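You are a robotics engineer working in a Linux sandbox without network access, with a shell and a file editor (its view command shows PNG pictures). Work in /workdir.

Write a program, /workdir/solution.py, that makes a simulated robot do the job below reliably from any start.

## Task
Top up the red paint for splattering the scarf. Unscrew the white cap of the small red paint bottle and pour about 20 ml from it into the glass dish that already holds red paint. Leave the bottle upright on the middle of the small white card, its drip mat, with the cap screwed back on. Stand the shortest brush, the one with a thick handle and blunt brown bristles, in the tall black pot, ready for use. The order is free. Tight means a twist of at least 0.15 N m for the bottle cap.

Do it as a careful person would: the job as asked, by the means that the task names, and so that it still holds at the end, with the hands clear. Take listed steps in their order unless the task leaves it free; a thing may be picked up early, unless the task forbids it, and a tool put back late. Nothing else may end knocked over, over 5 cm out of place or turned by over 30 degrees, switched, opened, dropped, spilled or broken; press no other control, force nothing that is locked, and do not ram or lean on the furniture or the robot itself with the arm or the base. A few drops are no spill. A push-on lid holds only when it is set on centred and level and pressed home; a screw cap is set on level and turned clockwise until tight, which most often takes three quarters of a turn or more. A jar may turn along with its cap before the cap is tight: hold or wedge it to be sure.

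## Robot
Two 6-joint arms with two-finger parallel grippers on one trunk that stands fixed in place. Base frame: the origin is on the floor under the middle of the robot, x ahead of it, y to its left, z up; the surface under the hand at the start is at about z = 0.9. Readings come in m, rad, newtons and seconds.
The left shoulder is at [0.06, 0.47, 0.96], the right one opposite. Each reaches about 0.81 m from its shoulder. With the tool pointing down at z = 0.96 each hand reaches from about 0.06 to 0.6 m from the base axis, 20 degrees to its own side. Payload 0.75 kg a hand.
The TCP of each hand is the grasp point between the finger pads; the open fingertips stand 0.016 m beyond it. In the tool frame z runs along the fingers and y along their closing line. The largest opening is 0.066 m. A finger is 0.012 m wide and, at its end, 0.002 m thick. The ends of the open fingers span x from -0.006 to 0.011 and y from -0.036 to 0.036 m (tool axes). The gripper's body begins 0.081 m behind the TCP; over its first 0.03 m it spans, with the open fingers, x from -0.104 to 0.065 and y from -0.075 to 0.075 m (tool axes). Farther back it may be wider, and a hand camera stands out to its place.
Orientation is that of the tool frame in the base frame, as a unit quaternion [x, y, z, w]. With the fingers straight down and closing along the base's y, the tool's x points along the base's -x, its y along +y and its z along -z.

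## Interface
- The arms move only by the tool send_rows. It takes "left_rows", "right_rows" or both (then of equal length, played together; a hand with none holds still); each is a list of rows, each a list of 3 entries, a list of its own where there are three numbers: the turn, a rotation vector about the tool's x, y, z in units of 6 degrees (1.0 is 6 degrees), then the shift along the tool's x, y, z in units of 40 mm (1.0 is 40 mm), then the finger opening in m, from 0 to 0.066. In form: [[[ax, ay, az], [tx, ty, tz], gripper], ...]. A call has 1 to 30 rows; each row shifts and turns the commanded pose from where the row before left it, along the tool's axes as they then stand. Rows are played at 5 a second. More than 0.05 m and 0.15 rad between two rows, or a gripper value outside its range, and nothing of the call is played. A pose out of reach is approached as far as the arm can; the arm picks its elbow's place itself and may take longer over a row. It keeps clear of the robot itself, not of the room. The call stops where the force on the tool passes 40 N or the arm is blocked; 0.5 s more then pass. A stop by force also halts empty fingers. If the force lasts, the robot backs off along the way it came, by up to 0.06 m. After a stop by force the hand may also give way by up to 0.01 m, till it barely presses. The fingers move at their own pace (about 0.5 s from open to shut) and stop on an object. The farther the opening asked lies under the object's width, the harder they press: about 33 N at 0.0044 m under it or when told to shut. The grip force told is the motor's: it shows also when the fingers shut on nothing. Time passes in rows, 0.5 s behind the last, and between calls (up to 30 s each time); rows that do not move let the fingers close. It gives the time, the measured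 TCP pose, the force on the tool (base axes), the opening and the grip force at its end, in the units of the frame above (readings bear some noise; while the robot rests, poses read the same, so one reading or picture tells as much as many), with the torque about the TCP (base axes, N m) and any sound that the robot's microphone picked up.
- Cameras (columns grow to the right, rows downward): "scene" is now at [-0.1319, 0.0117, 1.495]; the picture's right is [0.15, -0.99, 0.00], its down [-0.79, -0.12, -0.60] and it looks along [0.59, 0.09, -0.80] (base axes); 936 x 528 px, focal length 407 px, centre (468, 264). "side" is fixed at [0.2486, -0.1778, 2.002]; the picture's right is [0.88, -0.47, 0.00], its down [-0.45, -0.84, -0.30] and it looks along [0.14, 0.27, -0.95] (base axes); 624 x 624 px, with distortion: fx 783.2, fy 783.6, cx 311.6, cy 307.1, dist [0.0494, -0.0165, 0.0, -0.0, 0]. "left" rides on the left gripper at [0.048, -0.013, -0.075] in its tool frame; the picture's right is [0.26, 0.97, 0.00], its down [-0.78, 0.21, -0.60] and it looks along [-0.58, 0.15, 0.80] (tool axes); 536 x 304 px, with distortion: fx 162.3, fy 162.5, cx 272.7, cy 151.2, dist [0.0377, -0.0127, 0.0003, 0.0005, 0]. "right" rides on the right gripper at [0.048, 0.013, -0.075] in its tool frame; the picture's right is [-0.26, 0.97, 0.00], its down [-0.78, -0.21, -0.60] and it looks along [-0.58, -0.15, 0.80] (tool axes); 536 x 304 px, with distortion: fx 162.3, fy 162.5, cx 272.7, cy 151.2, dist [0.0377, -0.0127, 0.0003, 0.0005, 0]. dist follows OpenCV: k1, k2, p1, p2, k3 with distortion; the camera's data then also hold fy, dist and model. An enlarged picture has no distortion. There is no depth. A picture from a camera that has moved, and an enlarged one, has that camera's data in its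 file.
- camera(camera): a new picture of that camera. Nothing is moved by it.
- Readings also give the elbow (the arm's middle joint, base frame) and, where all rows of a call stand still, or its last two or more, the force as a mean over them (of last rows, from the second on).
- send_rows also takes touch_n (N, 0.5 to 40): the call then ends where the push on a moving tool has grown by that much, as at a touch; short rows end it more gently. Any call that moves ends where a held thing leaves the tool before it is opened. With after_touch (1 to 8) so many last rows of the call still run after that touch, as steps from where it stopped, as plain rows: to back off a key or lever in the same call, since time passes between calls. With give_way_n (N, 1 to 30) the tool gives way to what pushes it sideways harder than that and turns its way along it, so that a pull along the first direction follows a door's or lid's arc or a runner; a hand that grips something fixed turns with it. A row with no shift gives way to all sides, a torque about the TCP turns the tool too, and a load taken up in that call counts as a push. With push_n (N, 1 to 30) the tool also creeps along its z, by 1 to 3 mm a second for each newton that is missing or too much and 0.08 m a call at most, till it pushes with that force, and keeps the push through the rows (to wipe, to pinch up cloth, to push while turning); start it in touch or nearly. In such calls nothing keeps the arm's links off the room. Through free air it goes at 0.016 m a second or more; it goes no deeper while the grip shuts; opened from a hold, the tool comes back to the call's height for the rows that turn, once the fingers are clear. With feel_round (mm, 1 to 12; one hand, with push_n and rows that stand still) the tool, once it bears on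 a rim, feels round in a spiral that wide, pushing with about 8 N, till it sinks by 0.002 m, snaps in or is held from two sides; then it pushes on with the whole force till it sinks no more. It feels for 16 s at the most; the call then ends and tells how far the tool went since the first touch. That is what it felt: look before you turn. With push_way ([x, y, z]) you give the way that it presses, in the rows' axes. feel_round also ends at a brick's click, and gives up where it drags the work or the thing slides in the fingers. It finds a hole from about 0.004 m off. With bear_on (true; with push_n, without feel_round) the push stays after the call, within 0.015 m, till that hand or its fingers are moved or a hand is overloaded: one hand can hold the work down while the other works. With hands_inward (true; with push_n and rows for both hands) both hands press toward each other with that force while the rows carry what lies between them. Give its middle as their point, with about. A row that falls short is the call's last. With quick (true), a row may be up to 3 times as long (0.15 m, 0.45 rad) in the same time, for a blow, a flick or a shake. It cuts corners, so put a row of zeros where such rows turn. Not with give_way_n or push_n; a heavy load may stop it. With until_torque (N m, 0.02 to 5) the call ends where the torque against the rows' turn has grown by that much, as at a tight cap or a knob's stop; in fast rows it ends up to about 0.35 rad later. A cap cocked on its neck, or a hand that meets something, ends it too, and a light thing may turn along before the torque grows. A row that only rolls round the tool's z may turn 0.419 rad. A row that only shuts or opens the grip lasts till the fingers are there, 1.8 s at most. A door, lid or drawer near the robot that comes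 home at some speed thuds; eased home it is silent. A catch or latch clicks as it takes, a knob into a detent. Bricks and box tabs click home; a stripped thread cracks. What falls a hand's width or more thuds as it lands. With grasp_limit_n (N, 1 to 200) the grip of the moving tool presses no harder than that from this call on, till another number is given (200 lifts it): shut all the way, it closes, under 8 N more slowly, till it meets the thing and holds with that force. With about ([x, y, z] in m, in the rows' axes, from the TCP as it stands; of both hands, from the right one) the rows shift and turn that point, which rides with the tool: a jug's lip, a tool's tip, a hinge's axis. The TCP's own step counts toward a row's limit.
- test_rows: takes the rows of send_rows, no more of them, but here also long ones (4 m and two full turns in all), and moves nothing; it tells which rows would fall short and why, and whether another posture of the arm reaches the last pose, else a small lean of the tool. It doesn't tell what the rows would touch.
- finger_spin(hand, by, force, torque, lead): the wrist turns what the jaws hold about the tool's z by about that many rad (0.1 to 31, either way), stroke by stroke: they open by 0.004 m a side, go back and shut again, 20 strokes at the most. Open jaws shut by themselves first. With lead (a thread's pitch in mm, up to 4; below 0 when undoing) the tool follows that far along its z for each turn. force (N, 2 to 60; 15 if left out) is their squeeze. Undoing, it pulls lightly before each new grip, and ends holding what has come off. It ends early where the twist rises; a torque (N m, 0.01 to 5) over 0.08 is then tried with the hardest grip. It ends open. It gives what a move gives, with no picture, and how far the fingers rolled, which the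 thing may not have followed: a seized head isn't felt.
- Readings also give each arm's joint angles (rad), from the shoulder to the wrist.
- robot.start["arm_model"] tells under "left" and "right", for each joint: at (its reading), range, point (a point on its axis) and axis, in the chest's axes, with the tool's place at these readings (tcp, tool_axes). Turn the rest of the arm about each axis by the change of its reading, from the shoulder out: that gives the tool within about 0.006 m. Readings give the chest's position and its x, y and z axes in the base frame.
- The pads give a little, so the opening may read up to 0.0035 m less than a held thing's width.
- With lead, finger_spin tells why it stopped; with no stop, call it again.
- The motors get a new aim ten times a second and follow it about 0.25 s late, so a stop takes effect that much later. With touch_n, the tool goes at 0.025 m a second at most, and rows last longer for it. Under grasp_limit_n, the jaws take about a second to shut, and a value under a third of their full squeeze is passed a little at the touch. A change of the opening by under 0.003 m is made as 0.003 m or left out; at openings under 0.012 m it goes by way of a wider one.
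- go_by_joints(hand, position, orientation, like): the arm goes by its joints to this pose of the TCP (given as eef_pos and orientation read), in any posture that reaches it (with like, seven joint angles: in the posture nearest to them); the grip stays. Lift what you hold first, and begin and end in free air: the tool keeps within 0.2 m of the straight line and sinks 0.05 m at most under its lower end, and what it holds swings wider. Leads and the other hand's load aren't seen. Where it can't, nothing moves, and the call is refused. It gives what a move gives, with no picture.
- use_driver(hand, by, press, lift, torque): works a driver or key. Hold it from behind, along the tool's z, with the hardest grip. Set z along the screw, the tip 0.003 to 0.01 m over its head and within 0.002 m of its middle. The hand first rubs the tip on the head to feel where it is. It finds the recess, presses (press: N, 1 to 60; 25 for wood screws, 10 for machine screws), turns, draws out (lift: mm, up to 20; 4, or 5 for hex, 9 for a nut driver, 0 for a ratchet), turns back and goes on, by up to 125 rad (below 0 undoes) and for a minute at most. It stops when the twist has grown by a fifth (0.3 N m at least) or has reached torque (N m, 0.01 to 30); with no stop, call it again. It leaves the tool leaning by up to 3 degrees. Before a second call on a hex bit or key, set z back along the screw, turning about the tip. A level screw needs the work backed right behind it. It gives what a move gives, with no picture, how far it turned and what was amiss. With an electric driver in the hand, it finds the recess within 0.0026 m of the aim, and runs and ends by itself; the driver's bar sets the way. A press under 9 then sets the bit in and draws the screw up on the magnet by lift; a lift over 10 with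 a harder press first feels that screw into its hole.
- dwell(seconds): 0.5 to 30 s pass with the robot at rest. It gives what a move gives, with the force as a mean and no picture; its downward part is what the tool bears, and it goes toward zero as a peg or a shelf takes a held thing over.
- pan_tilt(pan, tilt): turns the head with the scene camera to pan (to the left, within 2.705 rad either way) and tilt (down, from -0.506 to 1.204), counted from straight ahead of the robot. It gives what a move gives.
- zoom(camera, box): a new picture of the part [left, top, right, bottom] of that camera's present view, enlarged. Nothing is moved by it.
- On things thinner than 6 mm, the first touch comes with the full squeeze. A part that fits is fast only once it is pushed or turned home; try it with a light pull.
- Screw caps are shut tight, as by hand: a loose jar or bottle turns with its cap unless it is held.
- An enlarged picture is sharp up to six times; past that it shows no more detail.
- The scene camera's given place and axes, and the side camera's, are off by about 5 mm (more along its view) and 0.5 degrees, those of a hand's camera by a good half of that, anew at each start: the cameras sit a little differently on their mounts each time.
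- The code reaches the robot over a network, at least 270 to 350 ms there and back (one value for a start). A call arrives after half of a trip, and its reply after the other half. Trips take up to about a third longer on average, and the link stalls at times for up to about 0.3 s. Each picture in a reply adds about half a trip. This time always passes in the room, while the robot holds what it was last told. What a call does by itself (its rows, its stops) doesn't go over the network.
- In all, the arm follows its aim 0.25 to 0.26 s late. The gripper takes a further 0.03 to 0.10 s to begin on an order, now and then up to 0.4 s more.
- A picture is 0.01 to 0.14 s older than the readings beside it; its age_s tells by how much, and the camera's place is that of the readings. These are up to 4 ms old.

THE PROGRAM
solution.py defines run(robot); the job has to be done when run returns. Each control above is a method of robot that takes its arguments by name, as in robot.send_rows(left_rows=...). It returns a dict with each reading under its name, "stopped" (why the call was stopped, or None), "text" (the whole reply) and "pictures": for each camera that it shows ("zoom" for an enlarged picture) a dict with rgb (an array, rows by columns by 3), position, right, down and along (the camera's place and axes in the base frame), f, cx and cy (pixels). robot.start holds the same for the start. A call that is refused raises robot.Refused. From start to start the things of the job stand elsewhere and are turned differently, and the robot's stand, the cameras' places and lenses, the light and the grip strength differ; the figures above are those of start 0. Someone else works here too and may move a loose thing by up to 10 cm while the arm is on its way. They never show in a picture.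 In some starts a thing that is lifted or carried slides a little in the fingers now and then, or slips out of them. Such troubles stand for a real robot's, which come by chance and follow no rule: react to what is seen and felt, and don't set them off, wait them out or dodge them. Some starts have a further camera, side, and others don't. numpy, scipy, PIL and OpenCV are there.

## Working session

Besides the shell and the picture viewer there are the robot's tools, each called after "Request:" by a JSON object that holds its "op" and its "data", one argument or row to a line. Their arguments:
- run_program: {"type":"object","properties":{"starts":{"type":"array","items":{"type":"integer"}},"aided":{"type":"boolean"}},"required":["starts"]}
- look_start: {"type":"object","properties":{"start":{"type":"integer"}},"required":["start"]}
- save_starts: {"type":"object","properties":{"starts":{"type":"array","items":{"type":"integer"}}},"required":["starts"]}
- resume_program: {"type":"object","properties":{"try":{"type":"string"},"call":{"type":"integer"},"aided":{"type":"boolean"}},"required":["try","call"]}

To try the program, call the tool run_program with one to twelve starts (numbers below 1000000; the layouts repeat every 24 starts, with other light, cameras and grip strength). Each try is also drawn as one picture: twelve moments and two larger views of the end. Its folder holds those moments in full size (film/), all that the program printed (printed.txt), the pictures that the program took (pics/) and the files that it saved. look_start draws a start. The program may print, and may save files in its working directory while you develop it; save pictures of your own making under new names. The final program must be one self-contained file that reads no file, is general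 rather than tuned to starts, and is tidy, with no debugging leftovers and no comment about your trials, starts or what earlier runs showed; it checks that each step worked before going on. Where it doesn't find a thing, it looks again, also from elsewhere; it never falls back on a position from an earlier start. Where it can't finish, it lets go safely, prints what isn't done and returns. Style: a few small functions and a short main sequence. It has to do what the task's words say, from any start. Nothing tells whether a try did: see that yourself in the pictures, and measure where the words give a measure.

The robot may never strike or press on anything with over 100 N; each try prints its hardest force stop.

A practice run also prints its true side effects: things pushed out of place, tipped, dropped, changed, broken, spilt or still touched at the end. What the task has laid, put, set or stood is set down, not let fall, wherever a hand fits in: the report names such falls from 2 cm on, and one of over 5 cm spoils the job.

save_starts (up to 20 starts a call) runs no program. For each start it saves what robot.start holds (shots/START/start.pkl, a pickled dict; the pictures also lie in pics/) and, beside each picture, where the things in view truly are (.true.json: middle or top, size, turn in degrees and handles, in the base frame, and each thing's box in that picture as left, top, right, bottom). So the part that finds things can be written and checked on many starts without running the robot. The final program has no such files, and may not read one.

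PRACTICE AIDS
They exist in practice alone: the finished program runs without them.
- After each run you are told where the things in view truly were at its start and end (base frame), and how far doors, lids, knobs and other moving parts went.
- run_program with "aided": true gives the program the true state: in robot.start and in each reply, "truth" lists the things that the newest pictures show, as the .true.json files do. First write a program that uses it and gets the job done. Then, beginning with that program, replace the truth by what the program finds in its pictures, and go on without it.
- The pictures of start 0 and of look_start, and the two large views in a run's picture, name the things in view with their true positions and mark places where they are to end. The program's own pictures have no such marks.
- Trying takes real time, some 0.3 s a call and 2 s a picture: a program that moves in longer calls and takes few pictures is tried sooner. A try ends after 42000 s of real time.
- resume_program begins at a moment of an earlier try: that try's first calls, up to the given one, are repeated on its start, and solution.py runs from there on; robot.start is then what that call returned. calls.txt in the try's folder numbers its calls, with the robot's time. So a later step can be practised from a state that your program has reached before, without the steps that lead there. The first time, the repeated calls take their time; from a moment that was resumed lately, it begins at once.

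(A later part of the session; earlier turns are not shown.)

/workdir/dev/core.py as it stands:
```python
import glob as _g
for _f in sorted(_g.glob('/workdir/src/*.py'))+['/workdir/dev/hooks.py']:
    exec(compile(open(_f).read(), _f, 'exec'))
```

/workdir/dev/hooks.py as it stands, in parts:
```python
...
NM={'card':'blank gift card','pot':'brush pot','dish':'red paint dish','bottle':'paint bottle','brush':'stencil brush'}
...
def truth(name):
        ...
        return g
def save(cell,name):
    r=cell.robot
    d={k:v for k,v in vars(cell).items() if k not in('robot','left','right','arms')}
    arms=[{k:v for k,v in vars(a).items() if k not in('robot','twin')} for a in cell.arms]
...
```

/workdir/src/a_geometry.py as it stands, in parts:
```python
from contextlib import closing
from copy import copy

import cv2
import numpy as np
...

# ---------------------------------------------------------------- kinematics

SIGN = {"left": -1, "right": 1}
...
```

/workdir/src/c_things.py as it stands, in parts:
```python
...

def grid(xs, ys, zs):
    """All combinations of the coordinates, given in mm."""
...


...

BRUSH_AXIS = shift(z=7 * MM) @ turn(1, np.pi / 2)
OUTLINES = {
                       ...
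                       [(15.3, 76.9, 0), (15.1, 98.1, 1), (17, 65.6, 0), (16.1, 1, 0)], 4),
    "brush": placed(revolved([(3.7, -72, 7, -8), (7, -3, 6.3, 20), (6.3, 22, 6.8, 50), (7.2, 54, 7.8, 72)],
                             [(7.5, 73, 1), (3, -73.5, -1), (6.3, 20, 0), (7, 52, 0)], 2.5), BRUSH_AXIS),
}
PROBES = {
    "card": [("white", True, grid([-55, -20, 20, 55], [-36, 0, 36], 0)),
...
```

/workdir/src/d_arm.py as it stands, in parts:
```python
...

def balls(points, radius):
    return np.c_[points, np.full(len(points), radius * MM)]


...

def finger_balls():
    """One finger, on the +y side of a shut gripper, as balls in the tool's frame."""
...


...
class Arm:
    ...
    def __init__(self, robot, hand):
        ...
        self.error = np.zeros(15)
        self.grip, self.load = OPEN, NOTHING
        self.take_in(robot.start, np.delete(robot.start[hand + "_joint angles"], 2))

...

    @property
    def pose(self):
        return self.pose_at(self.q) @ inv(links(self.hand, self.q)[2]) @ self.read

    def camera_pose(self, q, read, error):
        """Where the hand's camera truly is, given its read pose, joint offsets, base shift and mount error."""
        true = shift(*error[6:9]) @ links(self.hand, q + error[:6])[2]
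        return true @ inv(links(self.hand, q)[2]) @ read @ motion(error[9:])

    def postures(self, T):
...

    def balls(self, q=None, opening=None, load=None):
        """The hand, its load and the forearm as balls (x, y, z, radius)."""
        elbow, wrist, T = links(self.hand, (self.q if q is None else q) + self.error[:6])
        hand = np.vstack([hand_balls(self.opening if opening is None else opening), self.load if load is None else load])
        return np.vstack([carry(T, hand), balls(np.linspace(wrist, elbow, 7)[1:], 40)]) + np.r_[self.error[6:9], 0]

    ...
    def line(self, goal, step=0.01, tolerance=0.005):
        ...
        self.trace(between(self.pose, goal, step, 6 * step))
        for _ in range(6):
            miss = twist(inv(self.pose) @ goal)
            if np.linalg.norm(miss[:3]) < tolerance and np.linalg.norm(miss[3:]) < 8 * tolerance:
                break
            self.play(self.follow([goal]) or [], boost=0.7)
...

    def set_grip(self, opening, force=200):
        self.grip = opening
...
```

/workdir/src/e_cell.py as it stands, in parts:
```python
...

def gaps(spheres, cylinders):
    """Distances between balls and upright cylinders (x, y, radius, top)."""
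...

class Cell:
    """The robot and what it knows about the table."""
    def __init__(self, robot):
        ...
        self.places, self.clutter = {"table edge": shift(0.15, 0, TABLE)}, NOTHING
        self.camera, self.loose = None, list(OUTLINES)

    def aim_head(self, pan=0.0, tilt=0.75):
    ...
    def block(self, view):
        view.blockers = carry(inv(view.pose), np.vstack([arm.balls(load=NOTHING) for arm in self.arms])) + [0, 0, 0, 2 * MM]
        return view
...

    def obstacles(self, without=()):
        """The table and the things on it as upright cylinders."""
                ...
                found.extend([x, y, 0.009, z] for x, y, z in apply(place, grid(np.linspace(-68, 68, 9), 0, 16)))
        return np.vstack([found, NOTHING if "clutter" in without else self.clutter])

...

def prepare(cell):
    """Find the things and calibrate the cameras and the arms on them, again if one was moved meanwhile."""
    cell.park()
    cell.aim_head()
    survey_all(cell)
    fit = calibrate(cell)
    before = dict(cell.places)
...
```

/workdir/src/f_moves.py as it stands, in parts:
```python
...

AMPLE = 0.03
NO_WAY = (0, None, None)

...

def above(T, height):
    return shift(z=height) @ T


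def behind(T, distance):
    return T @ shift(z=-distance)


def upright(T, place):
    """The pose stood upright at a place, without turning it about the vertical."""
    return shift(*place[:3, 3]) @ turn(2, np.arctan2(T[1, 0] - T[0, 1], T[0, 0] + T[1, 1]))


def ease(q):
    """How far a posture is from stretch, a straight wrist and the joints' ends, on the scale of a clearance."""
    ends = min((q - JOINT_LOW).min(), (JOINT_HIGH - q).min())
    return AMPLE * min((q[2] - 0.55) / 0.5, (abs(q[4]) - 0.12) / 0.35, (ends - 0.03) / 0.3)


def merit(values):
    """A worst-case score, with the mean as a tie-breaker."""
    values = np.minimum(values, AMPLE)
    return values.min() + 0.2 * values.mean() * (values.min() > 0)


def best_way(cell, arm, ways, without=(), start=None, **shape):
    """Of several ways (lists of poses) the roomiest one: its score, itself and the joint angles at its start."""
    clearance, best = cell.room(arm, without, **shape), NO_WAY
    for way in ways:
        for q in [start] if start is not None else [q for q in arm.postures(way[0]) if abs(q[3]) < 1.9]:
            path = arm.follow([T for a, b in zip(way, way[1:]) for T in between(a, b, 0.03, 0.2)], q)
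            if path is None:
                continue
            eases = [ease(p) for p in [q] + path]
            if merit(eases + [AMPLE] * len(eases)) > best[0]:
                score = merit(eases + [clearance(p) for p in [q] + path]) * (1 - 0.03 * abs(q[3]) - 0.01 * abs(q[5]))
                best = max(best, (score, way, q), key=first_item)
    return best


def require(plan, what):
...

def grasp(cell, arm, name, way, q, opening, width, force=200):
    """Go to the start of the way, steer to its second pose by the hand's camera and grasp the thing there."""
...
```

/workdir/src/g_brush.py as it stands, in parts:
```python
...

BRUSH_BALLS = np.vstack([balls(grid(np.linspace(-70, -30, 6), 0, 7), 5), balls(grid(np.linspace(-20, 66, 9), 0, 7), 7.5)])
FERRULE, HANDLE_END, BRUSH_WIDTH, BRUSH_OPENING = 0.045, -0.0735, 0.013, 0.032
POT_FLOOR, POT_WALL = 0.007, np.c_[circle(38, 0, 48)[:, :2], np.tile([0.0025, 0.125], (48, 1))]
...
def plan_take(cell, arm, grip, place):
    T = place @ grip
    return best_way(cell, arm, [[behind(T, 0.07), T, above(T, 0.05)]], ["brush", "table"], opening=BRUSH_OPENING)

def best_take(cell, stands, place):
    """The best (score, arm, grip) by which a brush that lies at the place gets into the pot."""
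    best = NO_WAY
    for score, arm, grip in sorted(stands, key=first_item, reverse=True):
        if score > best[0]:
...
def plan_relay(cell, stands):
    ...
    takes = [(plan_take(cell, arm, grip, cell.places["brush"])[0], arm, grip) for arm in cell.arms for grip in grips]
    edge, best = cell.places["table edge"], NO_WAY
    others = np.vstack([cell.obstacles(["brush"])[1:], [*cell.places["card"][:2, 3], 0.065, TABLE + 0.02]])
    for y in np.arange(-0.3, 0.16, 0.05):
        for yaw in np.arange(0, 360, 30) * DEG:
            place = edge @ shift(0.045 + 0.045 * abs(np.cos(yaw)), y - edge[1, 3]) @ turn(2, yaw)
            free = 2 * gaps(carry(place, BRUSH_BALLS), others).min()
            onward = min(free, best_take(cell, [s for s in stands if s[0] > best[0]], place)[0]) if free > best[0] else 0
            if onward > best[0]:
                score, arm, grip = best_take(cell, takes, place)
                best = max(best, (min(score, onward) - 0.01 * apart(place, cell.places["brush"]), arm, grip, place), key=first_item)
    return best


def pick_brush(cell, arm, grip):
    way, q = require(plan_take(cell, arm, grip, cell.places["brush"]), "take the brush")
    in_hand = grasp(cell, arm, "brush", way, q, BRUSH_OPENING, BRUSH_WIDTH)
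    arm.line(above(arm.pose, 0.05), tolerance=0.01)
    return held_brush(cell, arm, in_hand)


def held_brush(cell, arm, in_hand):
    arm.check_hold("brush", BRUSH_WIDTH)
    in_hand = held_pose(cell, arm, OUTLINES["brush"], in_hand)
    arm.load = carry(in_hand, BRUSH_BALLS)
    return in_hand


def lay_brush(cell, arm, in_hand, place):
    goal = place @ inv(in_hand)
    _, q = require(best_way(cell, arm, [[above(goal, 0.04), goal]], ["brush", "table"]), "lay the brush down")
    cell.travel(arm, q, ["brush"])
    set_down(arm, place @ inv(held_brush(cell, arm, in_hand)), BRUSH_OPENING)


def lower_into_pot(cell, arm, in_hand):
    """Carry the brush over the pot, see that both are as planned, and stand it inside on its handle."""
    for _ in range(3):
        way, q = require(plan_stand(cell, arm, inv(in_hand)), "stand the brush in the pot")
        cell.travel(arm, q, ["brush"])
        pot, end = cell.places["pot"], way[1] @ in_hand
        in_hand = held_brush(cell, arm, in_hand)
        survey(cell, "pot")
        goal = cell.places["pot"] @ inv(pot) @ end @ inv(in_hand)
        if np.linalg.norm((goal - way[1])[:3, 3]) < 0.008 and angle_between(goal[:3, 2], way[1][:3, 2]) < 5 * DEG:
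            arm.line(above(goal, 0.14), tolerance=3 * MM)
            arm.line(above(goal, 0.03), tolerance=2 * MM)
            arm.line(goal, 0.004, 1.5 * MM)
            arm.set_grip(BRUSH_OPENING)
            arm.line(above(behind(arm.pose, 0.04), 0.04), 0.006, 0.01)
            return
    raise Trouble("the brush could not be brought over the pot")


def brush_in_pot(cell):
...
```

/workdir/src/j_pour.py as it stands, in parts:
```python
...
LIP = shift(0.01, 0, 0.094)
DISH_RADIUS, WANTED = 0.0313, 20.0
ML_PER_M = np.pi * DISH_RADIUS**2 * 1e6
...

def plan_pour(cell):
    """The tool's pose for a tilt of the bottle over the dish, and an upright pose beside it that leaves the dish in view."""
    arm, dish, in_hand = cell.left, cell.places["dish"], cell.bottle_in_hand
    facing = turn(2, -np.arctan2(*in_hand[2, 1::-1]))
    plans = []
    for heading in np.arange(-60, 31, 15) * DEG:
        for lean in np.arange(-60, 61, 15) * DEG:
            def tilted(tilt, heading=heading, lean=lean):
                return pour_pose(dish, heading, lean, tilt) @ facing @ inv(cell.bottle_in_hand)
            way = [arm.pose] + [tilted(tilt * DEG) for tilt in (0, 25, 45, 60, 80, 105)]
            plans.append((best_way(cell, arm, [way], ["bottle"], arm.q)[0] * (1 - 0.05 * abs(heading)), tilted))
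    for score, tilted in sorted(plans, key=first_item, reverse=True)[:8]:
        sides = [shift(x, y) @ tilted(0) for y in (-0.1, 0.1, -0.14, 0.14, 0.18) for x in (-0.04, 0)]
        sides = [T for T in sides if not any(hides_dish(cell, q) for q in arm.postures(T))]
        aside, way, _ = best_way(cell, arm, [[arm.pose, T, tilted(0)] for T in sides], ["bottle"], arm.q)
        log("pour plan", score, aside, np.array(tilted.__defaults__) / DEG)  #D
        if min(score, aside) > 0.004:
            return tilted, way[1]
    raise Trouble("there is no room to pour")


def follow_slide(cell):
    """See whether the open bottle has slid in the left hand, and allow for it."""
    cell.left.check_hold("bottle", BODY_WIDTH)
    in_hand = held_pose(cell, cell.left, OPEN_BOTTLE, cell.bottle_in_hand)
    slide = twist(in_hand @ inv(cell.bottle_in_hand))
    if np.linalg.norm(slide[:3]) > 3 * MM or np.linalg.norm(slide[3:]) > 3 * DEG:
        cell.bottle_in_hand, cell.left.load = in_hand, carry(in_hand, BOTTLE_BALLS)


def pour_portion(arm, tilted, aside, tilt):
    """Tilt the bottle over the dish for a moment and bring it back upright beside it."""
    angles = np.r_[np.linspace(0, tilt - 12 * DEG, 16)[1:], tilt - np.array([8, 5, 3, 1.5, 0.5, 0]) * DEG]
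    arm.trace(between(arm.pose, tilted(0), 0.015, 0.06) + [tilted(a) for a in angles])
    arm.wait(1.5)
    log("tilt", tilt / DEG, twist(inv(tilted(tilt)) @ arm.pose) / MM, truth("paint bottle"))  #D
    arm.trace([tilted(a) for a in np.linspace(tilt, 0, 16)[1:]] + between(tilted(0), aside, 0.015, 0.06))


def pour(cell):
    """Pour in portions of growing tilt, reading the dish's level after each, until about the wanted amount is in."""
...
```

```bash
cd /workdir; cp -r src dev/src_v1; python - <<'EOF'
import re
def sub(f,a,b,n=1):
    s=open(f'src/{f}').read(); assert s.count(a)>=1,(f,a); open(f'src/{f}','w').write(s.replace(a,b) if n==0 else s.replace(a,b,n))
sub('a_geometry.py','from contextlib import closing','from contextlib import closing, suppress')
sub('a_geometry.py','''# ---------------------------------------------------------------- kinematics
''','''def above(T, height):
    return shift(z=height) @ T


def behind(T, distance):
    return T @ shift(z=-distance)


def upright(T, place):
    """The pose stood upright at a place, without turning it about the vertical."""
    return shift(*place[:3, 3]) @ turn(2, np.arctan2(T[1, 0] - T[0, 1], T[0, 0] + T[1, 1]))


def grid(xs, ys, zs):
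    """All combinations of the coordinates, given in mm."""
    return np.stack(np.meshgrid(xs, ys, zs), -1).reshape(-1, 3) * MM


def circle(radius, z, n=12):
    a = np.arange(n) * 2 * np.pi / n
    return np.stack([radius * np.cos(a), radius * np.sin(a), z + 0 * a], 1) * MM


def balls(points, radius):
    return np.c_[points, np.full(len(points), radius * MM)]


def carry(T, spheres):
    return np.c_[apply(T, spheres[:, :3]), spheres[:, 3]]


def gaps(spheres, cylinders):
    """Distances between balls and upright cylinders (x, y, radius, top)."""
    side = np.linalg.norm(spheres[:, None, :2] - cylinders[:, :2], axis=2) - cylinders[:, 2]
    over = spheres[:, 2:3] - cylinders[:, 3]
    return np.where((side > 0) & (over > 0), np.hypot(side, over), np.maximum(side, over)) - spheres[:, 3:]


def ball_gap(a, b):
    return (cdist(a[:, :3], b[:, :3]) - a[:, 3:] - b[:, 3]).min()


# ---------------------------------------------------------------- kinematics
''')
s=open('src/c_things.py').read()
s=s[:s.index('def grid(')]+s[s.index('BRUSH_AXIS ='):]
s=s.replace('''BRUSH_AXIS =''','''# A thing's frame is on the table under it. The "body" is the bottle without its cap; both have the bottle's frame.
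BRUSH_AXIS =''',1)
s=s.replace('''    "brush": placed(''','''    "body": revolved([(17, 5, 17, 65), (10.2, 78, 10.2, 93)], [(10.2, 94.3, 1), (16.9, 65.6, 0), (16.4, 1, 0)], 3),
    "cap": revolved([(15.4, 79, 15.4, 96)], [(15.3, 76.9, -1), (15.1, 98.1, 1)], 2.5),
    "brush": placed(''',1)
s=s.replace('''PROBES = {''','''BOTTLE_BALLS = np.vstack([balls(circle(12, 5, 8), 5), balls(grid(0, 0, [18, 34, 50, 62]), 17.5), balls(grid(0, 0, 85), 13)])
SHAPES = {
    "bottle": BOTTLE_BALLS,
    "body": BOTTLE_BALLS,
    "cap": balls(circle(8, 85, 6), 8),
    "brush": np.vstack([balls(grid(np.linspace(-70, -30, 6), 0, 7), 5), balls(grid(np.linspace(-20, 66, 9), 0, 7), 7.5)]),
}
WIDTHS = {"bottle": 0.031, "body": 0.032, "cap": 0.031, "brush": 0.013}
PROBES = {''',1)
open('src/c_things.py','w').write(s)

s=open('src/d_arm.py').read()
s=s[:s.index('def balls(points')]+s[s.index('def finger_balls'):]
s=s.replace("self.grip, self.load = OPEN, NOTHING","self.grip = self.wide = OPEN\n        self.holds, self.in_hand = None, np.eye(4)")
s=s.replace('''    def camera_pose(self''','''    @property
    def thing(self):
        """The pose of what the hand holds."""
        return self.pose @ self.in_hand

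    def tool_for(self, pose):
        return pose @ inv(self.in_hand)

    def camera_pose(self''')
s=s.replace('''def balls(self, q=None, opening=None, load=None):''','''def balls(self, q=None, opening=None, loaded=True):''')
s=s.replace('''        hand = np.vstack([hand_balls(self.opening if opening is None else opening), self.load if load is None else load])
''','''        load = carry(self.in_hand, SHAPES[self.holds]) if self.holds and loaded else NOTHING
        hand = np.vstack([hand_balls(opening or self.opening), load])
''')
s=s.replace('''        for _ in range(6):
            miss = twist(inv(self.pose) @ goal)
            if np.linalg.norm(miss[:3]) < tolerance and np.linalg.norm(miss[3:]) < 8 * tolerance:
''','''        for slack in np.array([0, 0, 0, 0.3, 0.6, 0.9, 1.2, 1.5]) * MM:
            miss = twist(inv(self.pose) @ goal)
            if max(np.linalg.norm(miss[:3]), np.linalg.norm(miss[3:]) / 8) < tolerance + slack:
''')
s=s[:s.index('    def set_grip')]+'''    def open(self, opening=None):
        """Open the fingers, by default as wide as they were last."""
        self.grip = self.wide = opening or self.wide
        self.holds = None
        self.send(np.zeros((2, 6)))

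    def shut(self, name, force=200):
        self.grip = 0.0
        self.send(np.zeros((2, 6)), grasp_limit_n=force)
        self.check_hold(name)

    def check_hold(self, name=None):
        """Make sure that the fingers are as far apart as the thing is wide."""
        name = name or self.holds
        if not name or abs(self.opening + 2 * MM - WIDTHS[name]) > 0.005:
            self.holds = None
            raise Trouble(f"the {self.hand} hand does not hold the {name or 'thing'}")
'''
open('src/d_arm.py','w').write(s)

s=open('src/e_cell.py').read()
s=s[:s.index('def gaps(')]+s[s.index('class Cell:'):]
s=s.replace("arm.balls(load=NOTHING)","arm.balls(loaded=False)")
s=s.replace('''        self.camera, self.loose = None, list(OUTLINES)
''','''        self.camera, self.loose = None, list(PROBES)
        self.first_level, self.tilt = None, 58 * DEG
''')
s=s.replace('''        return np.vstack([found, NOTHING if "clutter"''','''        if "brush" not in self.loose:
            found.append([*self.places["pot"][:2, 3], 0.05, TABLE + 0.15])
        return np.vstack([found, NOTHING if "clutter"''')
s=s.replace("\n\n\n\n\ndef prepare","\n\n\ndef prepare")
open('src/e_cell.py','w').write(s)

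s=open('src/f_moves.py').read()
s=s[:s.index('def above(')]+s[s.index('def ease('):s.index('def grasp(')]+'''def grasp(cell, arm, name, way, q, opening, force=200):
    """Go to the start of the way, steer to its second pose by the hand's camera and grasp the thing there."""
    grip = inv(cell.places[name]) @ way[1]
    arm.open(opening)
    cell.travel(arm, q)
    look_at(cell, arm, name)
    arm.line(behind(cell.places[name] @ grip, 0.035), tolerance=2 * MM)
    look_at(cell, arm, name)
    arm.line(cell.places[name] @ grip, 0.005, MM)
    in_hand = inv(arm.pose) @ cell.places[name]
    arm.shut(name, force)
    log("grasp", name, arm.hand, arm.opening, cell.robot.last[arm.hand + "_grip_force"])  #D
    arm.in_hand = in_hand @ shift(*-in_hand[1, :3] * in_hand[1, 3])


def follow_slide(cell, arm):
    """See anew where the held thing sits in the hand. It can only have slid along the finger pads."""
    views = [cell.snapshot(arm), cell.zoom(arm.pose[:3, 3], 0.09)]
    arm.check_hold()
    spread, best = [0.008, 0.0005, 0.008, 0.005, 0.15, 0.005], (0, None)
    for swing in np.array([0, 14, -14, 28, -28]) * DEG:
        guess = turn(1, swing) @ arm.in_hand
        (pose,), (held,) = fit_poses(views, [(OUTLINES[arm.holds], arm.pose @ guess, spread, inv(guess))], 30)
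        best = max(best, (held - 0.1 * abs(swing), inv(arm.pose) @ pose), key=first_item)
        if best[0] > 0.7:
            break
    log("held", arm.holds, best[1] is not None and twist(best[1] @ inv(arm.in_hand)) / MM, best[0], truth_in_hand(arm))  #D
    if best[0] < 0.4:
        raise Trouble(f"the {arm.holds} in the {arm.hand} hand cannot be made out")
    arm.in_hand = best[1]


def pick_up(cell, arm, name, way, q, opening, force=200):
    grasp(cell, arm, name, way, q, opening, force)
    arm.holds = name
    arm.line(above(arm.pose, LIFT), tolerance=0.01)
    follow_slide(cell, arm)


def let_go(arm):
    arm.open()
    arm.line(behind(arm.pose, 0.07), 0.007, 0.01)


def put_down(cell, arm, place, look=True):
    """Carry the held brush or bottle to a place on the table and set it down. The bottle is turned as suits the arm."""
    name = arm.holds
    yaws = [0] if name in YAWS else np.arange(0, 360, 15) * DEG
    ways = [[above(T, LIFT), T] for T in (arm.tool_for(place @ turn(2, yaw)) for yaw in yaws)]
    way, q = require(best_way(cell, arm, ways, [name, "table"]), f"put the {name} down")
    place = way[1] @ arm.in_hand
    cell.travel(arm, q, [name])
    if look:
        follow_slide(cell, arm)
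    arm.line(above(arm.tool_for(place), 0.008), tolerance=MM)
    arm.line(above(arm.tool_for(place), -MM), 0.002, 2 * MM)
    cell.places[name] = place
    let_go(arm)
'''
s=s.replace("AMPLE = 0.03\n","AMPLE, LIFT = 0.03, 0.035\n")
open('src/f_moves.py','w').write(s)

s=open('src/g_brush.py').read()
s=re.sub(r'BRUSH_BALLS = .*\n','',s,1)
s=s.replace('BRUSH_BALLS','SHAPES["brush"]').replace("FERRULE, HANDLE_END, BRUSH_WIDTH, BRUSH_OPENING = 0.045, -0.0735, 0.013, 0.032","FERRULE, HANDLE_END, BRUSH_OPENING = 0.045, -0.0735, 0.032").replace("load=NOTHING","loaded=False")
s=s.replace("above(T, 0.05)]], [\"brush\", \"table\"], opening","above(T, LIFT)]], [\"brush\", \"table\"], opening")
s=s[:s.index('def pick_brush')]+'''def pick_brush(cell, arm, grip):
    way, q = require(plan_take(cell, arm, grip, cell.places["brush"]), "take the brush")
    pick_up(cell, arm, "brush", way, q, BRUSH_OPENING)


def lower_into_pot(cell, arm):
    """Carry the brush over the pot, see that both are as planned, and stand it inside on its handle."""
    for _ in range(3):
        way, q = require(plan_stand(cell, arm, inv(arm.in_hand)), "stand the brush in the pot")
        cell.travel(arm, q, ["brush"])
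        in_pot = inv(cell.places["pot"]) @ way[1] @ arm.in_hand
        follow_slide(cell, arm)
        survey(cell, "pot")
        goal = arm.tool_for(cell.places["pot"] @ in_pot)
        if np.linalg.norm((goal - way[1])[:3, 3]) < 0.008 and angle_between(goal[:3, 2], way[1][:3, 2]) < 5 * DEG:
            arm.line(above(goal, 0.14), tolerance=3 * MM)
            arm.line(above(goal, 0.03), tolerance=2 * MM)
            arm.line(goal, 0.004, 1.5 * MM)
            arm.open()
            arm.line(above(behind(arm.pose, 0.04), 0.04), 0.006, 0.01)
            return
    raise Trouble("the brush could not be brought over the pot")


def brush_in_pot(cell):
    """Whether something bright stands in the pot's dark mouth."""
    cell.park()
    survey(cell, "pot")
    view = close_up(cell, "pot", cell.places["pot"])
    mouth = apply(cell.places["pot"], np.vstack([circle(radius, 125, 90) for radius in range(2, 33)]))
    light = sample(view.lab, view.project(mouth))[:, 0]
    log("in pot", np.percentile(light, [10, 50, 90, 96, 98, 99]))  #D
    return np.percentile(light, 98) > np.median(light) + 45


def bring_brush(cell):
    """Take the brush from the table to the pot. Where it lies awkwardly, it is first laid handier."""
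    grips = [brush_grip(FERRULE, slant, roll) for slant in (55, 66, 78, 90) for roll in (0, np.pi)]
    for may_relay in (True, False):
        survey_all(cell)
        stands = [(plan_stand(cell, arm, grip)[0], arm, grip) for arm in cell.arms for grip in grips]
        direct = best_take(cell, stands, cell.places["brush"])
        relay = plan_relay(cell, stands) if may_relay and direct[0] < 0.02 else NO_WAY
        log("brush plans", direct[0], relay[0])  #D
        if relay[0] < 1.2 * direct[0] + 1e-6:
            break
        _, arm, grip, place = relay
        pick_brush(cell, arm, grip)
        put_down(cell, arm, place)
    arm, grip = require(direct, "bring the brush to the pot")
    pick_brush(cell, arm, grip)
    lower_into_pot(cell, arm)


def stand_brush(cell):
    """Stand the brush in the pot, bristles up."""
    if not brush_in_pot(cell):
        bring_brush(cell)
        if not brush_in_pot(cell):
            raise Trouble("the brush is not in the pot")
    cell.loose.remove("brush")
    del cell.places["brush"]
'''
open('src/g_brush.py','w').write(s)
EOF
cat > src/h_bottle.py <<'EOF'
# ---------------------------------------------------------------- carrying and holding the bottle

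CAP_GRIP, BODY_GRIP, CAP_OPENING = 0.09, 0.04, 0.054


def plan_cap_grip(cell, arm, place, pitch, roll):
    """The best way to reach the cap of a bottle standing at the place and to lift it."""
    point = place[:3, 3] + UP * CAP_GRIP
    grips = [tool_pose(point, bearing(arm.hand, point) + off, pitch, roll) for off in np.arange(-60, 61, 15) * DEG]
    ways = [[behind(T, 0.07), T, above(T, LIFT)] for T in grips]
    return best_way(cell, arm, ways, ["bottle"], opening=CAP_OPENING, loaded=False)


def plan_carry(cell, target):
    """The best (score, arm, way, joints) by which to take the bottle by its cap so that it can be stood at the target."""
    plans = []
    for arm, pitch, roll in product(cell.arms, np.array([80, 65, 50, 35]) * DEG, (0, np.pi)):
        take, put = (plan_cap_grip(cell, arm, place, pitch, roll) for place in (cell.places["bottle"], target))
        plans.append((min(take[0], put[0]) * (1 + 0.1 * pitch), arm, *take[1:]))
    return max(plans, key=first_item)


def carry_bottle(cell, target):
    """Take the closed bottle by its cap and stand it at the target."""
    arm, way, q = require(plan_carry(cell, target), "carry the bottle")
    pick_up(cell, arm, "bottle", way, q, CAP_OPENING, 20)
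    put_down(cell, arm, target)
    survey_all(cell)


def plan_hold(cell, place):
    """The best way for the left hand to the body of a bottle at the place, if the right one can turn its cap there."""
    grips = [tool_pose(place[:3, 3] + UP * BODY_GRIP, heading, 0.03) for heading in np.arange(-20, 11, 10) * DEG]
    score, way, q = best_way(cell, cell.left, [[behind(T, 0.06), T] for T in grips], ["bottle"], opening=OPEN)
    top = tool_pose(place[:3, 3] + UP * CAP_GRIP, 0, np.pi / 2)
    spin = best_way(cell, cell.right, [[above(top, 0.08), top]], ["bottle"], opening=OPEN)[0]
    swept = gaps(np.array([[*top[:3, 3] + UP * 0.1, 0.125]]), cell.obstacles(["bottle"])[1:]).min()
    return min(score, spin, swept) + 0.3 * min(score, spin), way, q


def work_spot(cell):
    """A free spot near the table's edge, where both hands can get at the bottle."""
    spots = [cell.near_edge(0.04, y) for y in np.arange(-0.2, 0.06, 0.02)]
    others = cell.obstacles(["bottle"])[1:]
    return max(spots, key=lambda spot: min(plan_hold(cell, spot)[0], gaps(carry(spot, BOTTLE_BALLS), others).min()))


def hold_bottle(cell):
    """Bring the bottle to the work spot and take its body in the left hand."""
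    survey_all(cell)
    spot = work_spot(cell)
    if plan_hold(cell, cell.places["bottle"])[0] < 0.6 * plan_hold(cell, spot)[0]:
        carry_bottle(cell, spot)
    way, q = require(plan_hold(cell, cell.places["bottle"]), "hold the bottle")
    grasp(cell, cell.left, "bottle", way, q, OPEN)
    cell.left.holds, cell.hold = "body", cell.left.pose


def stand_held_bottle(cell):
    """Stand the bottle that the left hand holds upright on the work spot, without letting go."""
    arm = cell.left
    if apart(arm.pose, cell.hold) > 0.015 or arm.thing[2, 3] > TABLE + 0.015:
        arm.line(above(cell.hold, POUR_LIFT), 0.015, 0.01)
        with suppress(Trouble):
            follow_slide(cell, arm)
        arm.line(above(arm.tool_for(upright(arm.thing, cell.places["bottle"])), 0.008), tolerance=2 * MM)
    cell.places["bottle"] = upright(arm.thing, shift(*arm.thing[:2, 3], TABLE))
    arm.line(arm.tool_for(cell.places["bottle"]), 0.002, 2 * MM)
    arm.check_hold()


def place_bottle(cell):
    """Stand the bottle on the middle of the card and see that it is there."""
    survey_all(cell)
    if apart(cell.places["bottle"], cell.places["card"]) > 0.006:
        carry_bottle(cell, cell.places["card"])
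    log("on card", apart(cell.places["bottle"], cell.places["card"]) / MM)  #D
    if apart(cell.places["bottle"], cell.places["card"]) > 0.006:
        raise Trouble("the bottle is not on the middle of the card")
EOF
cat > src/i_cap.py <<'EOF'
# ---------------------------------------------------------------- the cap

MOUTH = shift(z=0.085)
THREAD_PITCH, STROKE_END, TIGHT = 0.0033, 2.65, 0.22


def straight_down(arm, point, roll):
    """The joint angles at which the tool points down at the point, with the last joint at this angle, or None."""
    found = [q for spin in (0, np.pi) for q in arm.postures(tool_pose(point, spin, np.pi / 2)) if abs(q[3]) < 1.5]
    return np.r_[found[0][:5], roll] if found else None


def over_bottle(cell, height, roll):
    q = straight_down(cell.right, cell.places["bottle"][:3, 3] + UP * (CAP_GRIP + height), roll)
    if q is None:
        raise Trouble("the right hand cannot get over the bottle")
    return q


def regrip(arm, angle):
    """Let go of the cap, roll back to the angle and take hold again."""
    arm.open(0.042)
    arm.roll(angle, rate=0.25)
    arm.shut("cap")


def unscrew(arm):
    while arm.q[5] > 0.2 - STROKE_END:
        before = arm.q[5]
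        if arm.roll(-STROKE_END, THREAD_PITCH) or arm.q[5] > before - 0.1:
            raise Trouble("the cap does not turn")


def bottle_and_cap(cell):
    """The poses of the held bottle and the held cap, from all three cameras."""
    left, right = cell.arms
    views = [cell.snapshot(left), cell.snapshot(right), cell.zoom(left.pose[:3, 3] + UP * 0.06, 0.05)][::-1]
    left.check_hold()
    right.check_hold("cap")
    spread = [0.004, 0.004, 0.004, 0.03, 0.03, 1e-6]
    poses, held = fit_poses(views, [(OUTLINES["body"], left.thing, spread, MOUTH), (OUTLINES["cap"], right.thing, spread, MOUTH)], 16)
    log("pair", held, apply(inv(poses[0] @ MOUTH) @ poses[1], UP * 0.085) / MM, poses[0][:3, 2], poses[1][:3, 2], poses[0][2, 3])  #D
    if min(held) < 0.4:
        raise Trouble("the cap and the bottle's neck cannot be made out")
    return poses


def lift_cap(cell):
    """Try the cap with a short pull and, if the bottle stays behind, lift it off. Tells whether it came."""
    left, right = cell.arms
    start, level = right.pose, left.pose[2, 3]
    right.in_hand = inv(start) @ above(left.thing, THREAD_PITCH)
    right.line(above(start, 0.01), 0.003, 0.004)
    log("pull", (left.pose[2, 3] - level) / MM, (right.pose - start)[2, 3] / MM)  #D
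    if (right.pose - start)[2, 3] - (left.pose[2, 3] - level) < 0.005:
        right.line(start, 0.003, 2 * MM)
        return False
    right.line(above(start, 0.032), 0.005, 2 * MM)
    right.holds = "cap"
    bottle, cap = bottle_and_cap(cell)
    left.in_hand, right.in_hand = inv(left.pose) @ bottle, inv(right.pose) @ cap
    return True


def take_cap_off(cell):
    """Grasp the cap of the held bottle and turn it till it comes off."""
    arm = cell.right
    q = over_bottle(cell, 0.07, STROKE_END)
    grasp(cell, arm, "bottle", [arm.pose_at(q), above(arm.pose_at(q), -0.07)], q, CAP_OPENING)
    unscrew(arm)
    for angle in (0, STROKE_END, STROKE_END):
        regrip(arm, angle)
        unscrew(arm)
        if lift_cap(cell):
            return
    raise Trouble("the cap does not come off")


def hold_cap_aside(cell):
    """Take the cap out of the bottle's way and hold it low over a free part of the table."""
    arm, plans = cell.right, [NO_WAY]
    for x, y in product((0.06, 0.1), (0.2, 0.25, 0.3, 0.35, 0.4)):
        q = straight_down(arm, cell.near_edge(x, cell.hold[1, 3] - y)[:3, 3] + UP * 0.13, arm.q[5])
        if q is not None:
            score, way, _ = best_way(cell, arm, [[arm.pose_at(q), above(arm.pose_at(q), -0.1)]], ["table"], q)
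            plans.append((score * (1 + 0.2 * y), way, q))
    way, q = require(max(plans, key=first_item), "hold the cap aside")
    cell.travel(arm, q, ["bottle"])
    arm.line(way[1])


def open_bottle(cell):
    """Leave the open bottle in the left hand and its cap in the right."""
    if not cell.left.holds:
        hold_bottle(cell)
    if not cell.right.holds:
        take_cap_off(cell)


def set_cap_on(cell):
    """Centre the cap over the neck, level with it, and lower it until it sits on the thread."""
    left, right = cell.arms
    follow_slide(cell, right)
    right.line(above(right.pose, left.thing[2, 3] + 0.045 - right.thing[2, 3]), tolerance=0.01)
    cell.travel(right, over_bottle(cell, 0.045, -STROKE_END), ["bottle"])
    bottle = left.thing
    for gap in (0.035, 0.026, 0.026, 0.026):
        right.line(right.tool_for(above(upright(right.thing, bottle), gap)), 0.007, MM)
        bottle, cap = (upright(T, T @ MOUTH) @ inv(MOUTH) for T in bottle_and_cap(cell))
        right.in_hand = inv(right.pose) @ cap
        if gap < 0.03 and apart(bottle, cap) < 1.5 * MM:
            break
    right.line(right.tool_for(above(upright(right.thing, bottle), 0.002)), 0.002, 0.003)
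    bottle, cap = bottle_and_cap(cell)
    if (cap - bottle)[2, 3] > 0.007:
        raise Trouble("the cap does not sit on the neck")
    right.holds = None


def tighten(arm):
    """Turn the cap clockwise till it resists, and a little further. Gives the angle that it took."""
    turned = 0
    for _ in range(8):
        if arm.q[5] > STROKE_END - 0.2:
            regrip(arm, 0.2 - STROKE_END)
        before = arm.q[5]
        stopped = arm.roll(STROKE_END, THREAD_PITCH, until_torque=TIGHT)
        turned += arm.q[5] - before
        if stopped:
            arm.roll(arm.q[5] + 0.2, rate=0.03)
        log("tighten", turned, arm.torque, bool(stopped))  #D
        if stopped and arm.torque > TIGHT:
            return turned
    raise Trouble("the cap does not get tight")


def close_bottle(cell):
    """Screw the cap back on. One that binds early is cocked, and one that stays high is not home."""
    if cell.left.holds:
        stand_held_bottle(cell)
    open_bottle(cell)
    set_cap_on(cell)
    turned = tighten(cell.right)
    bottle, cap = bottle_and_cap(cell)
    cell.left.in_hand = inv(cell.left.pose) @ bottle
    if turned < np.pi or (cap - bottle)[2, 3] > 0.004:
        raise Trouble("the cap went on crooked")
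    let_go(cell.right)
EOF
python - <<'EOF'
s=open('/workdir/src/j_pour.py').read()
s=s.replace("DISH_RADIUS, WANTED = 0.0313, 20.0","DISH_RADIUS, WANTED, POUR_LIFT = 0.0313, 20.0, 0.072")
s=s[:s.index('def plan_pour')]+'''def plan_pour(cell):
    """The tool's pose for a tilt of the bottle over the dish, and an upright pose beside it that leaves the dish in view."""
    arm, dish = cell.left, cell.places["dish"]
    facing = turn(2, -np.arctan2(*arm.in_hand[2, 1::-1]))
    plans = []
    for heading, lean in product(np.arange(-60, 31, 15) * DEG, np.arange(-60, 61, 15) * DEG):
        def tilted(tilt, heading=heading, lean=lean):
            return arm.tool_for(pour_pose(dish, heading, lean, tilt) @ facing)
        way = [arm.pose] + [tilted(tilt * DEG) for tilt in (0, 25, 45, 60, 80, 105)]
        plans.append((best_way(cell, arm, [way], ["bottle"], arm.q)[0] * (1 - 0.05 * abs(heading)), tilted))
    for score, tilted in sorted(plans, key=first_item, reverse=True)[:8]:
        sides = [shift(x, y) @ tilted(0) for y in (-0.1, 0.1, -0.14, 0.14, 0.18) for x in (-0.04, 0)]
        sides = [T for T in sides if not any(hides_dish(cell, q) for q in arm.postures(T))]
        aside, way, _ = best_way(cell, arm, [[arm.pose, T, tilted(0)] for T in sides], ["bottle"], arm.q)
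        log("pour plan", score, aside, np.array(tilted.__defaults__) / DEG)  #D
        if min(score, aside) > 0.004:
            return tilted, way[1]
    raise Trouble("there is no room to pour")


def pour_portion(arm, tilted, aside, tilt):
    """Tilt the bottle over the dish for a moment and bring it back upright beside it."""
    angles = np.r_[np.linspace(0, tilt - 12 * DEG, 16)[1:], tilt - np.array([8, 5, 3, 1.5, 0.5, 0]) * DEG]
    try:
        arm.trace(between(arm.pose, tilted(0), 0.015, 0.06) + [tilted(a) for a in angles])
        arm.wait(1.5)
        log("tilt", tilt / DEG, twist(inv(tilted(tilt)) @ arm.pose) / MM, truth("paint bottle"))  #D
    finally:
        angles = np.linspace(angle_between(arm.thing[:3, 2], UP), 0, 16)[1:]
        arm.trace([tilted(a) for a in angles] + between(tilted(0), aside, 0.015, 0.06))


def pour(cell):
    """Pour in portions of growing tilt, reading the dish's level after each, until about the wanted amount is in."""
    arm = cell.left
    arm.check_hold("body")
    if cell.right.holds and apart(cell.right.pose, cell.hold) < 0.1:
        hold_cap_aside(cell)
    arm.line(above(cell.hold, POUR_LIFT), 0.015, 0.01)
    survey(cell, "dish")
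    tilted, aside = plan_pour(cell)
    arm.line(aside, 0.015, 0.01)
    cell.first_level = cell.first_level or paint_level(cell)
    rate, poured = 3.0, 0
    while True:
        before, poured = poured, (paint_level(cell) - cell.first_level) * ML_PER_M
        log("poured", poured)  #D
        if poured > WANTED - 2:
            return
        if cell.tilt > 112 * DEG:
            raise Trouble("the bottle gives no more paint")
        rate = max(0.6 * rate, 0.5) if poured - before < 1 and before > 2 else rate
        follow_slide(cell, arm)
        cell.tilt += np.clip((WANTED - 1.5 - poured) / rate, 0.2, 6 if poured < 1 else 4) * DEG
        pour_portion(arm, tilted, aside, cell.tilt)
'''
open('/workdir/src/j_pour.py','w').write(s)
s=open('/workdir/src/a_geometry.py').read()
s=s.replace("from copy import copy\n","from copy import copy\nfrom itertools import product\n")
open('/workdir/src/a_geometry.py','w').write(s)
s=open('/workdir/src/e_cell.py').read()
s=s.replace("        self.first_level, self.tilt = None, 58 * DEG","        self.hold, self.first_level, self.tilt = None, None, 58 * DEG")
s=s.replace('''    def obstacles(self''','''    def near_edge(self, inset, y):
        edge = self.places["table edge"]
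        return shift(*(edge @ shift(inset, y - edge[1, 3]))[:3, 3])

    def obstacles(self''')
open('/workdir/src/e_cell.py','w').write(s)
s=open('/workdir/src/g_brush.py').read()
s=s.replace('''    edge, best = cell.places["table edge"], NO_WAY
''','''    best = NO_WAY
''').replace('''    for y in np.arange(-0.3, 0.16, 0.05):
        for yaw in np.arange(0, 360, 30) * DEG:
            place = edge @ shift(0.045 + 0.045 * abs(np.cos(yaw)), y - edge[1, 3]) @ turn(2, yaw)
            free = 2 * gaps(carry(place, SHAPES["brush"]), others).min()
            onward = min(free, best_take(cell, [s for s in stands if s[0] > best[0]], place)[0]) if free > best[0] else 0
            if onward > best[0]:
                score, arm, grip = best_take(cell, takes, place)
                best = max(best, (min(score, onward) - 0.01 * apart(place, cell.places["brush"]), arm, grip, place), key=first_item)
''','''    for y, yaw in product(np.arange(-0.3, 0.16, 0.05), np.arange(0, 360, 30) * DEG):
        place = cell.near_edge(0.045 + 0.045 * abs(np.cos(yaw)), y) @ turn(2, yaw)
        free = 2 * gaps(carry(place, SHAPES["brush"]), others).min()
        onward = min(free, best_take(cell, [s for s in stands if s[0] > best[0]], place)[0]) if free > best[0] else 0
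        if onward > best[0]:
            score, arm, grip = best_take(cell, takes, place)
            best = max(best, (min(score, onward) - 0.01 * apart(place, cell.places["brush"]), arm, grip, place), key=first_item)
''')
open('/workdir/src/g_brush.py','w').write(s)
EOF
cat > src/k_main.py <<'EOF'
# ---------------------------------------------------------------- the job

def withdraw(cell, arm):
    """Open an empty hand, draw it back from what it is near and park it."""
    if not arm.grip or cell.room(arm)(arm.q) < 0.01:
        with suppress(Trouble):
            let_go(arm)
    cell.park(arm)


def recover(cell):
    """After a mishap, put a carried brush or bottle back and get empty hands out of the way."""
    for arm in cell.arms[::-1]:
        with suppress(Trouble):
            arm.wait()
            arm.check_hold()
        with suppress(Trouble):
            if arm.holds in cell.places:
                put_down(cell, arm, cell.places[arm.holds], look=False)
            if not arm.holds:
                withdraw(cell, arm)


def free_hands(cell):
    """Set down the cap, if it is still held, and the bottle, and take the hands away."""
    left, right = cell.arms
    if right.holds == "cap":
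        hold_cap_aside(cell)
        right.line(above(right.pose, TABLE - (right.thing @ shift(z=0.077))[2, 3]), 0.003, 2 * MM)
    withdraw(cell, right)
    if left.holds == "body":
        stand_held_bottle(cell)
    withdraw(cell, left)


def attempt(cell, step, tries=4):
    """Do a step, recovering from mishaps in between. Tells whether it worked."""
    if skip(step):  #D
        return True  #D
    for _ in range(tries):
        try:
            save(cell, step)  #D
            step(cell)
            return True
        except (Trouble, cell.robot.Refused) as trouble:
            print(f"{step.__name__}: {trouble}")
            recover(cell)
    return False


def run(robot):
    robot = Tap(robot)  #D
    cell = Cell(robot)
    cell = resumed(cell)  #D
    ready = attempt(cell, prepare)
    brush = ready and attempt(cell, stand_brush)
    opened = ready and attempt(cell, open_bottle)
    poured = opened and attempt(cell, pour)
    closed = opened and attempt(cell, close_bottle)
    clear = attempt(cell, free_hands)
    placed = ready and clear and (closed or not opened) and attempt(cell, place_bottle)
    results = {"standing the brush in the pot": brush, "pouring the paint": poured, "screwing the cap back on": closed,
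               "standing the bottle on the card": placed, "taking the hands clear": clear}
    undone = [what for what, done in results.items() if not done]
    print("Not done: " + ", ".join(undone) if undone else "The job is done.")
EOF
python - <<'EOF'
s=open('/workdir/dev/hooks.py').read()
s=s.replace('''def save(cell,name):
    r=cell.robot
''','''RESUME=[None]; FIRST=[None]; INJECT={}
def skip(step):
    if FIRST[0] and step.__name__!=FIRST[0]: return True
    FIRST[0]=None; return False
def resumed(cell):
    if not RESUME[0]: return cell
    FIRST[0]=RESUME[0].split('/')[-1][6:-4]
    return load(cell.robot._r,RESUME[0])
def truth_in_hand(arm):
    t=TAP[0].truth.get(NM.get(arm.holds,{'body':'paint bottle','cap':'bottle cap'}.get(arm.holds)))
    return t and ('true',apply(inv(arm.pose),np.array(t['centre']))/MM,t['tilt'])
def save(cell,step):
    r=cell.robot; name=f'c{r.n:04d}_{step.__name__}'
''')
open('/workdir/dev/hooks.py','w').write(s)
open('/workdir/dev/build.py','w').write('''"""build.py [final | RUN CALL]: solution.py as one file, with or without the development hooks"""
import sys,glob,re
parts=[open(f).read().strip('\\n') for f in sorted(glob.glob('/workdir/src/*.py'))]
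s='\\n\\n\\n'.join(parts)+'\\n'
if sys.argv[1:]==['final']: s=''.join(l for l in s.splitlines(True) if not l.rstrip().endswith('#D'))
else: s+='\\n\\n'+open('/workdir/dev/hooks.py').read()
if len(sys.argv)>2: s+=f'\\nRESUME[0]="{glob.glob(f"/workdir/runs/{sys.argv[1]}/c{int(sys.argv[2]):04d}_*.pkl")[0]}"\\n'
open('/workdir/solution.py','w').write(s)
''')
EOF
python dev/build.py; python -m pyflakes solution.py 2>&1 | head; cat dev/core.py
cat > dev/t17.py <<'EOF'
from off import *
import time
for n in range(24):
    cell=offline(n); t=time.time(); L,R=cell.arms
    del cell.places['brush']; cell.loose.remove('brush')
    spot=work_spot(cell); c1=plan_carry(cell,spot); h=plan_hold(cell,spot); cell.places['bottle']=spot; c2=plan_carry(cell,cell.places['card'])
    def put(a,q): a.q=q; a.read=links(a.hand,q)[2]
    put(L,L.follow(between(h[1][0],h[1][1],.02,.1),h[2])[-1]); L.holds='body'; L.in_hand=inv(L.pose)@spot; L.opening=.029; cell.hold=L.pose
    put(R,over_bottle(cell,.032,-STROKE_END)); R.holds='cap'; R.in_hand=inv(R.pose)@above(spot,.035); R.opening=.029
    for a in cell.arms:
        a.play=lambda path,boost=1,a=a: put(a,path[-1]); a.send=lambda *x,**k:None
    log(n,'spot',spot[:2,3],h[0],c1[0],c2[0],'dish',cell.places['dish'][:2,3],'pot',cell.places['pot'][:2,3])
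    _log=log
    try:
        hold_cap_aside(cell); L.line(above(cell.hold, POUR_LIFT)); tilted,aside=plan_pour(cell)
        R.line(above(R.pose,.1)); L.line(cell.hold); cell.travel(R, over_bottle(cell, 0.045, -STROKE_END), ["bottle"])
    except Trouble as e: print('   TROUBLE',e)
EOF
cd dev; time python t17.py | grep -v " line "
```

```text
python3.13: No module named pyflakes
import glob as _g
for _f in sorted(_g.glob('/workdir/src/*.py'))+['/workdir/dev/hooks.py']:
    exec(compile(open(_f).read(), _f, 'exec'))
[0] 0 spot [ 0.28 -0.02] 0.01569 0.04008 0.04008 dish [0.494 0.255] pot [ 0.448 -0.097]
[0] pour plan 0.01226 0.02966 [ 0. 15.]
[0] 1 spot [ 0.28 -0.04] 0.02214 0.04008 0.04008 dish [0.369 0.02 ] pot [ 0.443 -0.308]
[0] pour plan 0.01198 0.03359 [ 0. 15.]
[0] 2 spot [ 0.28 -0.04] 0.02214 0.03644 0.03914 dish [0.442 0.129] pot [ 0.452 -0.152]
[0] pour plan 0.01215 0.03359 [ 0. 15.]
[0] 3 spot [ 0.28 -0.04] 0.02214 0.04008 0.04008 dish [0.508 0.249] pot [ 0.485 -0.062]
[0] pour plan 0.01229 0.0281 [  0. -15.]
[0] 4 spot [ 0.28 -0.04] 0.02214 0.04008 0.04008 dish [0.571 0.157] pot [ 0.478 -0.041]
[0] pour plan 0.01221 0.03359 [  0. -60.]
[0] 5 spot [ 0.28 -0.04] 0.02214 0.03932 0.04008 dish [0.455 0.106] pot [ 0.606 -0.131]
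[0] pour plan 0.01215 0.03359 [ 0. 15.]
[0] 6 spot [ 0.28 -0.04] 0.02214 0.03644 0.03914 dish [0.399 0.151] pot [ 0.438 -0.14 ]
[0] pour plan 0.01215 0.03359 [ 0. 15.]
[0] 7 spot [ 0.33 -0.06] 0.02208 0.03561 0.03949 dish [0.444 0.075] pot [ 0.526 -0.233]
[0] pour plan 0.01194 0.0339 [15. 60.]
[0] 8 spot [ 0.28 -0.04] 0.02214 0.03644 0.03914 dish [0.492 0.179] pot [ 0.494 -0.13 ]
[0] pour plan 0.01222 0.03359 [ 0. 15.]
[0] 9 spot [ 0.38 -0.1 ] 0.02144 0.03914 0.04008 dish [0.568 0.05 ] pot [ 0.583 -0.344]
[0] pour plan 0.01066 0.01843 [15. 60.]
[0] 10 spot [ 0.28 -0.04] 0.02214 0.04008 0.04008 dish [0.414 0.039] pot [ 0.626 -0.147]
[0] pour plan 0.01203 0.03359 [ 0. 15.]
[0] 11 spot [ 0.28 -0.04] 0.02214 0.04008 0.04008 dish [0.366 0.21 ] pot [0.613 0.052]
[0] pour plan 0.01219 0.03359 [ 0. 15.]
[0] 12 spot [ 0.38 -0.1 ] 0.02144 0.03643 0.03914 dish [0.509 0.068] pot [ 0.572 -0.336]
[0] pour plan 0.01174 0.03418 [15. 60.]
[0] 13 spot [ 0.28 -0.04] 0.02214 0.04008 0.04008 dish [0.371 0.254] pot [ 0.474 -0.116]
[0] pour plan 0.01225 0.03029 [  0. -15.]
[0] 14 spot [ 0.28 -0.04] 0.02214 0.02739 0.04008 dish [0.449 0.014] pot [ 0.579 -0.113]
[0] pour plan 0.01203 0.03359 [ 0. 30.]
[0] 15 spot [ 0.28 -0.04] 0.02214 0.01909 0.03975 dish [0.381 0.074] pot [ 0.514 -0.197]
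[0] pour plan 0.01203 0.03359 [ 0. 15.]
[0] 16 spot [ 0.28 -0.16] 0.02022 0.03648 0.03653 dish [0.358 0.22 ] pot [ 0.445 -0.07 ]
[0] pour plan 0.0126 0.02712 [  0. -45.]
[0] 17 spot [ 0.28 -0.04] 0.02214 0.03644 0.03914 dish [0.557 0.086] pot [ 0.486 -0.121]
[0] pour plan 0.01213 0.03359 [ 0. 30.]
[0] 18 spot [ 0.28 -0.04] 0.02214 0.03644 0.03914 dish [0.392 0.15 ] pot [ 0.478 -0.153]
[0] pour plan 0.01215 0.03359 [  0. -15.]
[0] 19 spot [ 0.28 -0.04] 0.02214 0.03409 0.04008 dish [0.504 0.139] pot [ 0.589 -0.057]
[0] pour plan 0.01221 0.03359 [ 0. 15.]
[0] 20 spot [ 0.33 -0.06] 0.02208 0.02743 0.03776 dish [0.471 0.089] pot [ 0.495 -0.258]
[0] pour plan 0.01199 0.0339 [15. 60.]
[0] 21 spot [ 0.33 -0.06] 0.02208 0.03525 0.03914 dish [0.581 0.053] pot [ 0.649 -0.083]
[0] pour plan 0.009544 0.0339 [ 0. 60.]
[0] 22 spot [ 0.33 -0.06] 0.02208 0.01995 0.0398 dish [0.541 0.099] pot [ 0.575 -0.197]
[0] pour plan 0.01203 0.0339 [15. 60.]
[0] 23 spot [ 0.28 -0.04] 0.02214 0.03002 0.03975 dish [0.449 0.143] pot [ 0.516 -0.207]
[0] pour plan 0.01215 0.03359 [ 0. 15.]<stdin>:189: DeprecationWarning: 'count' is passed as positional argument

real	0m24.161s
user	0m24.167s
sys	0m0.097s
```

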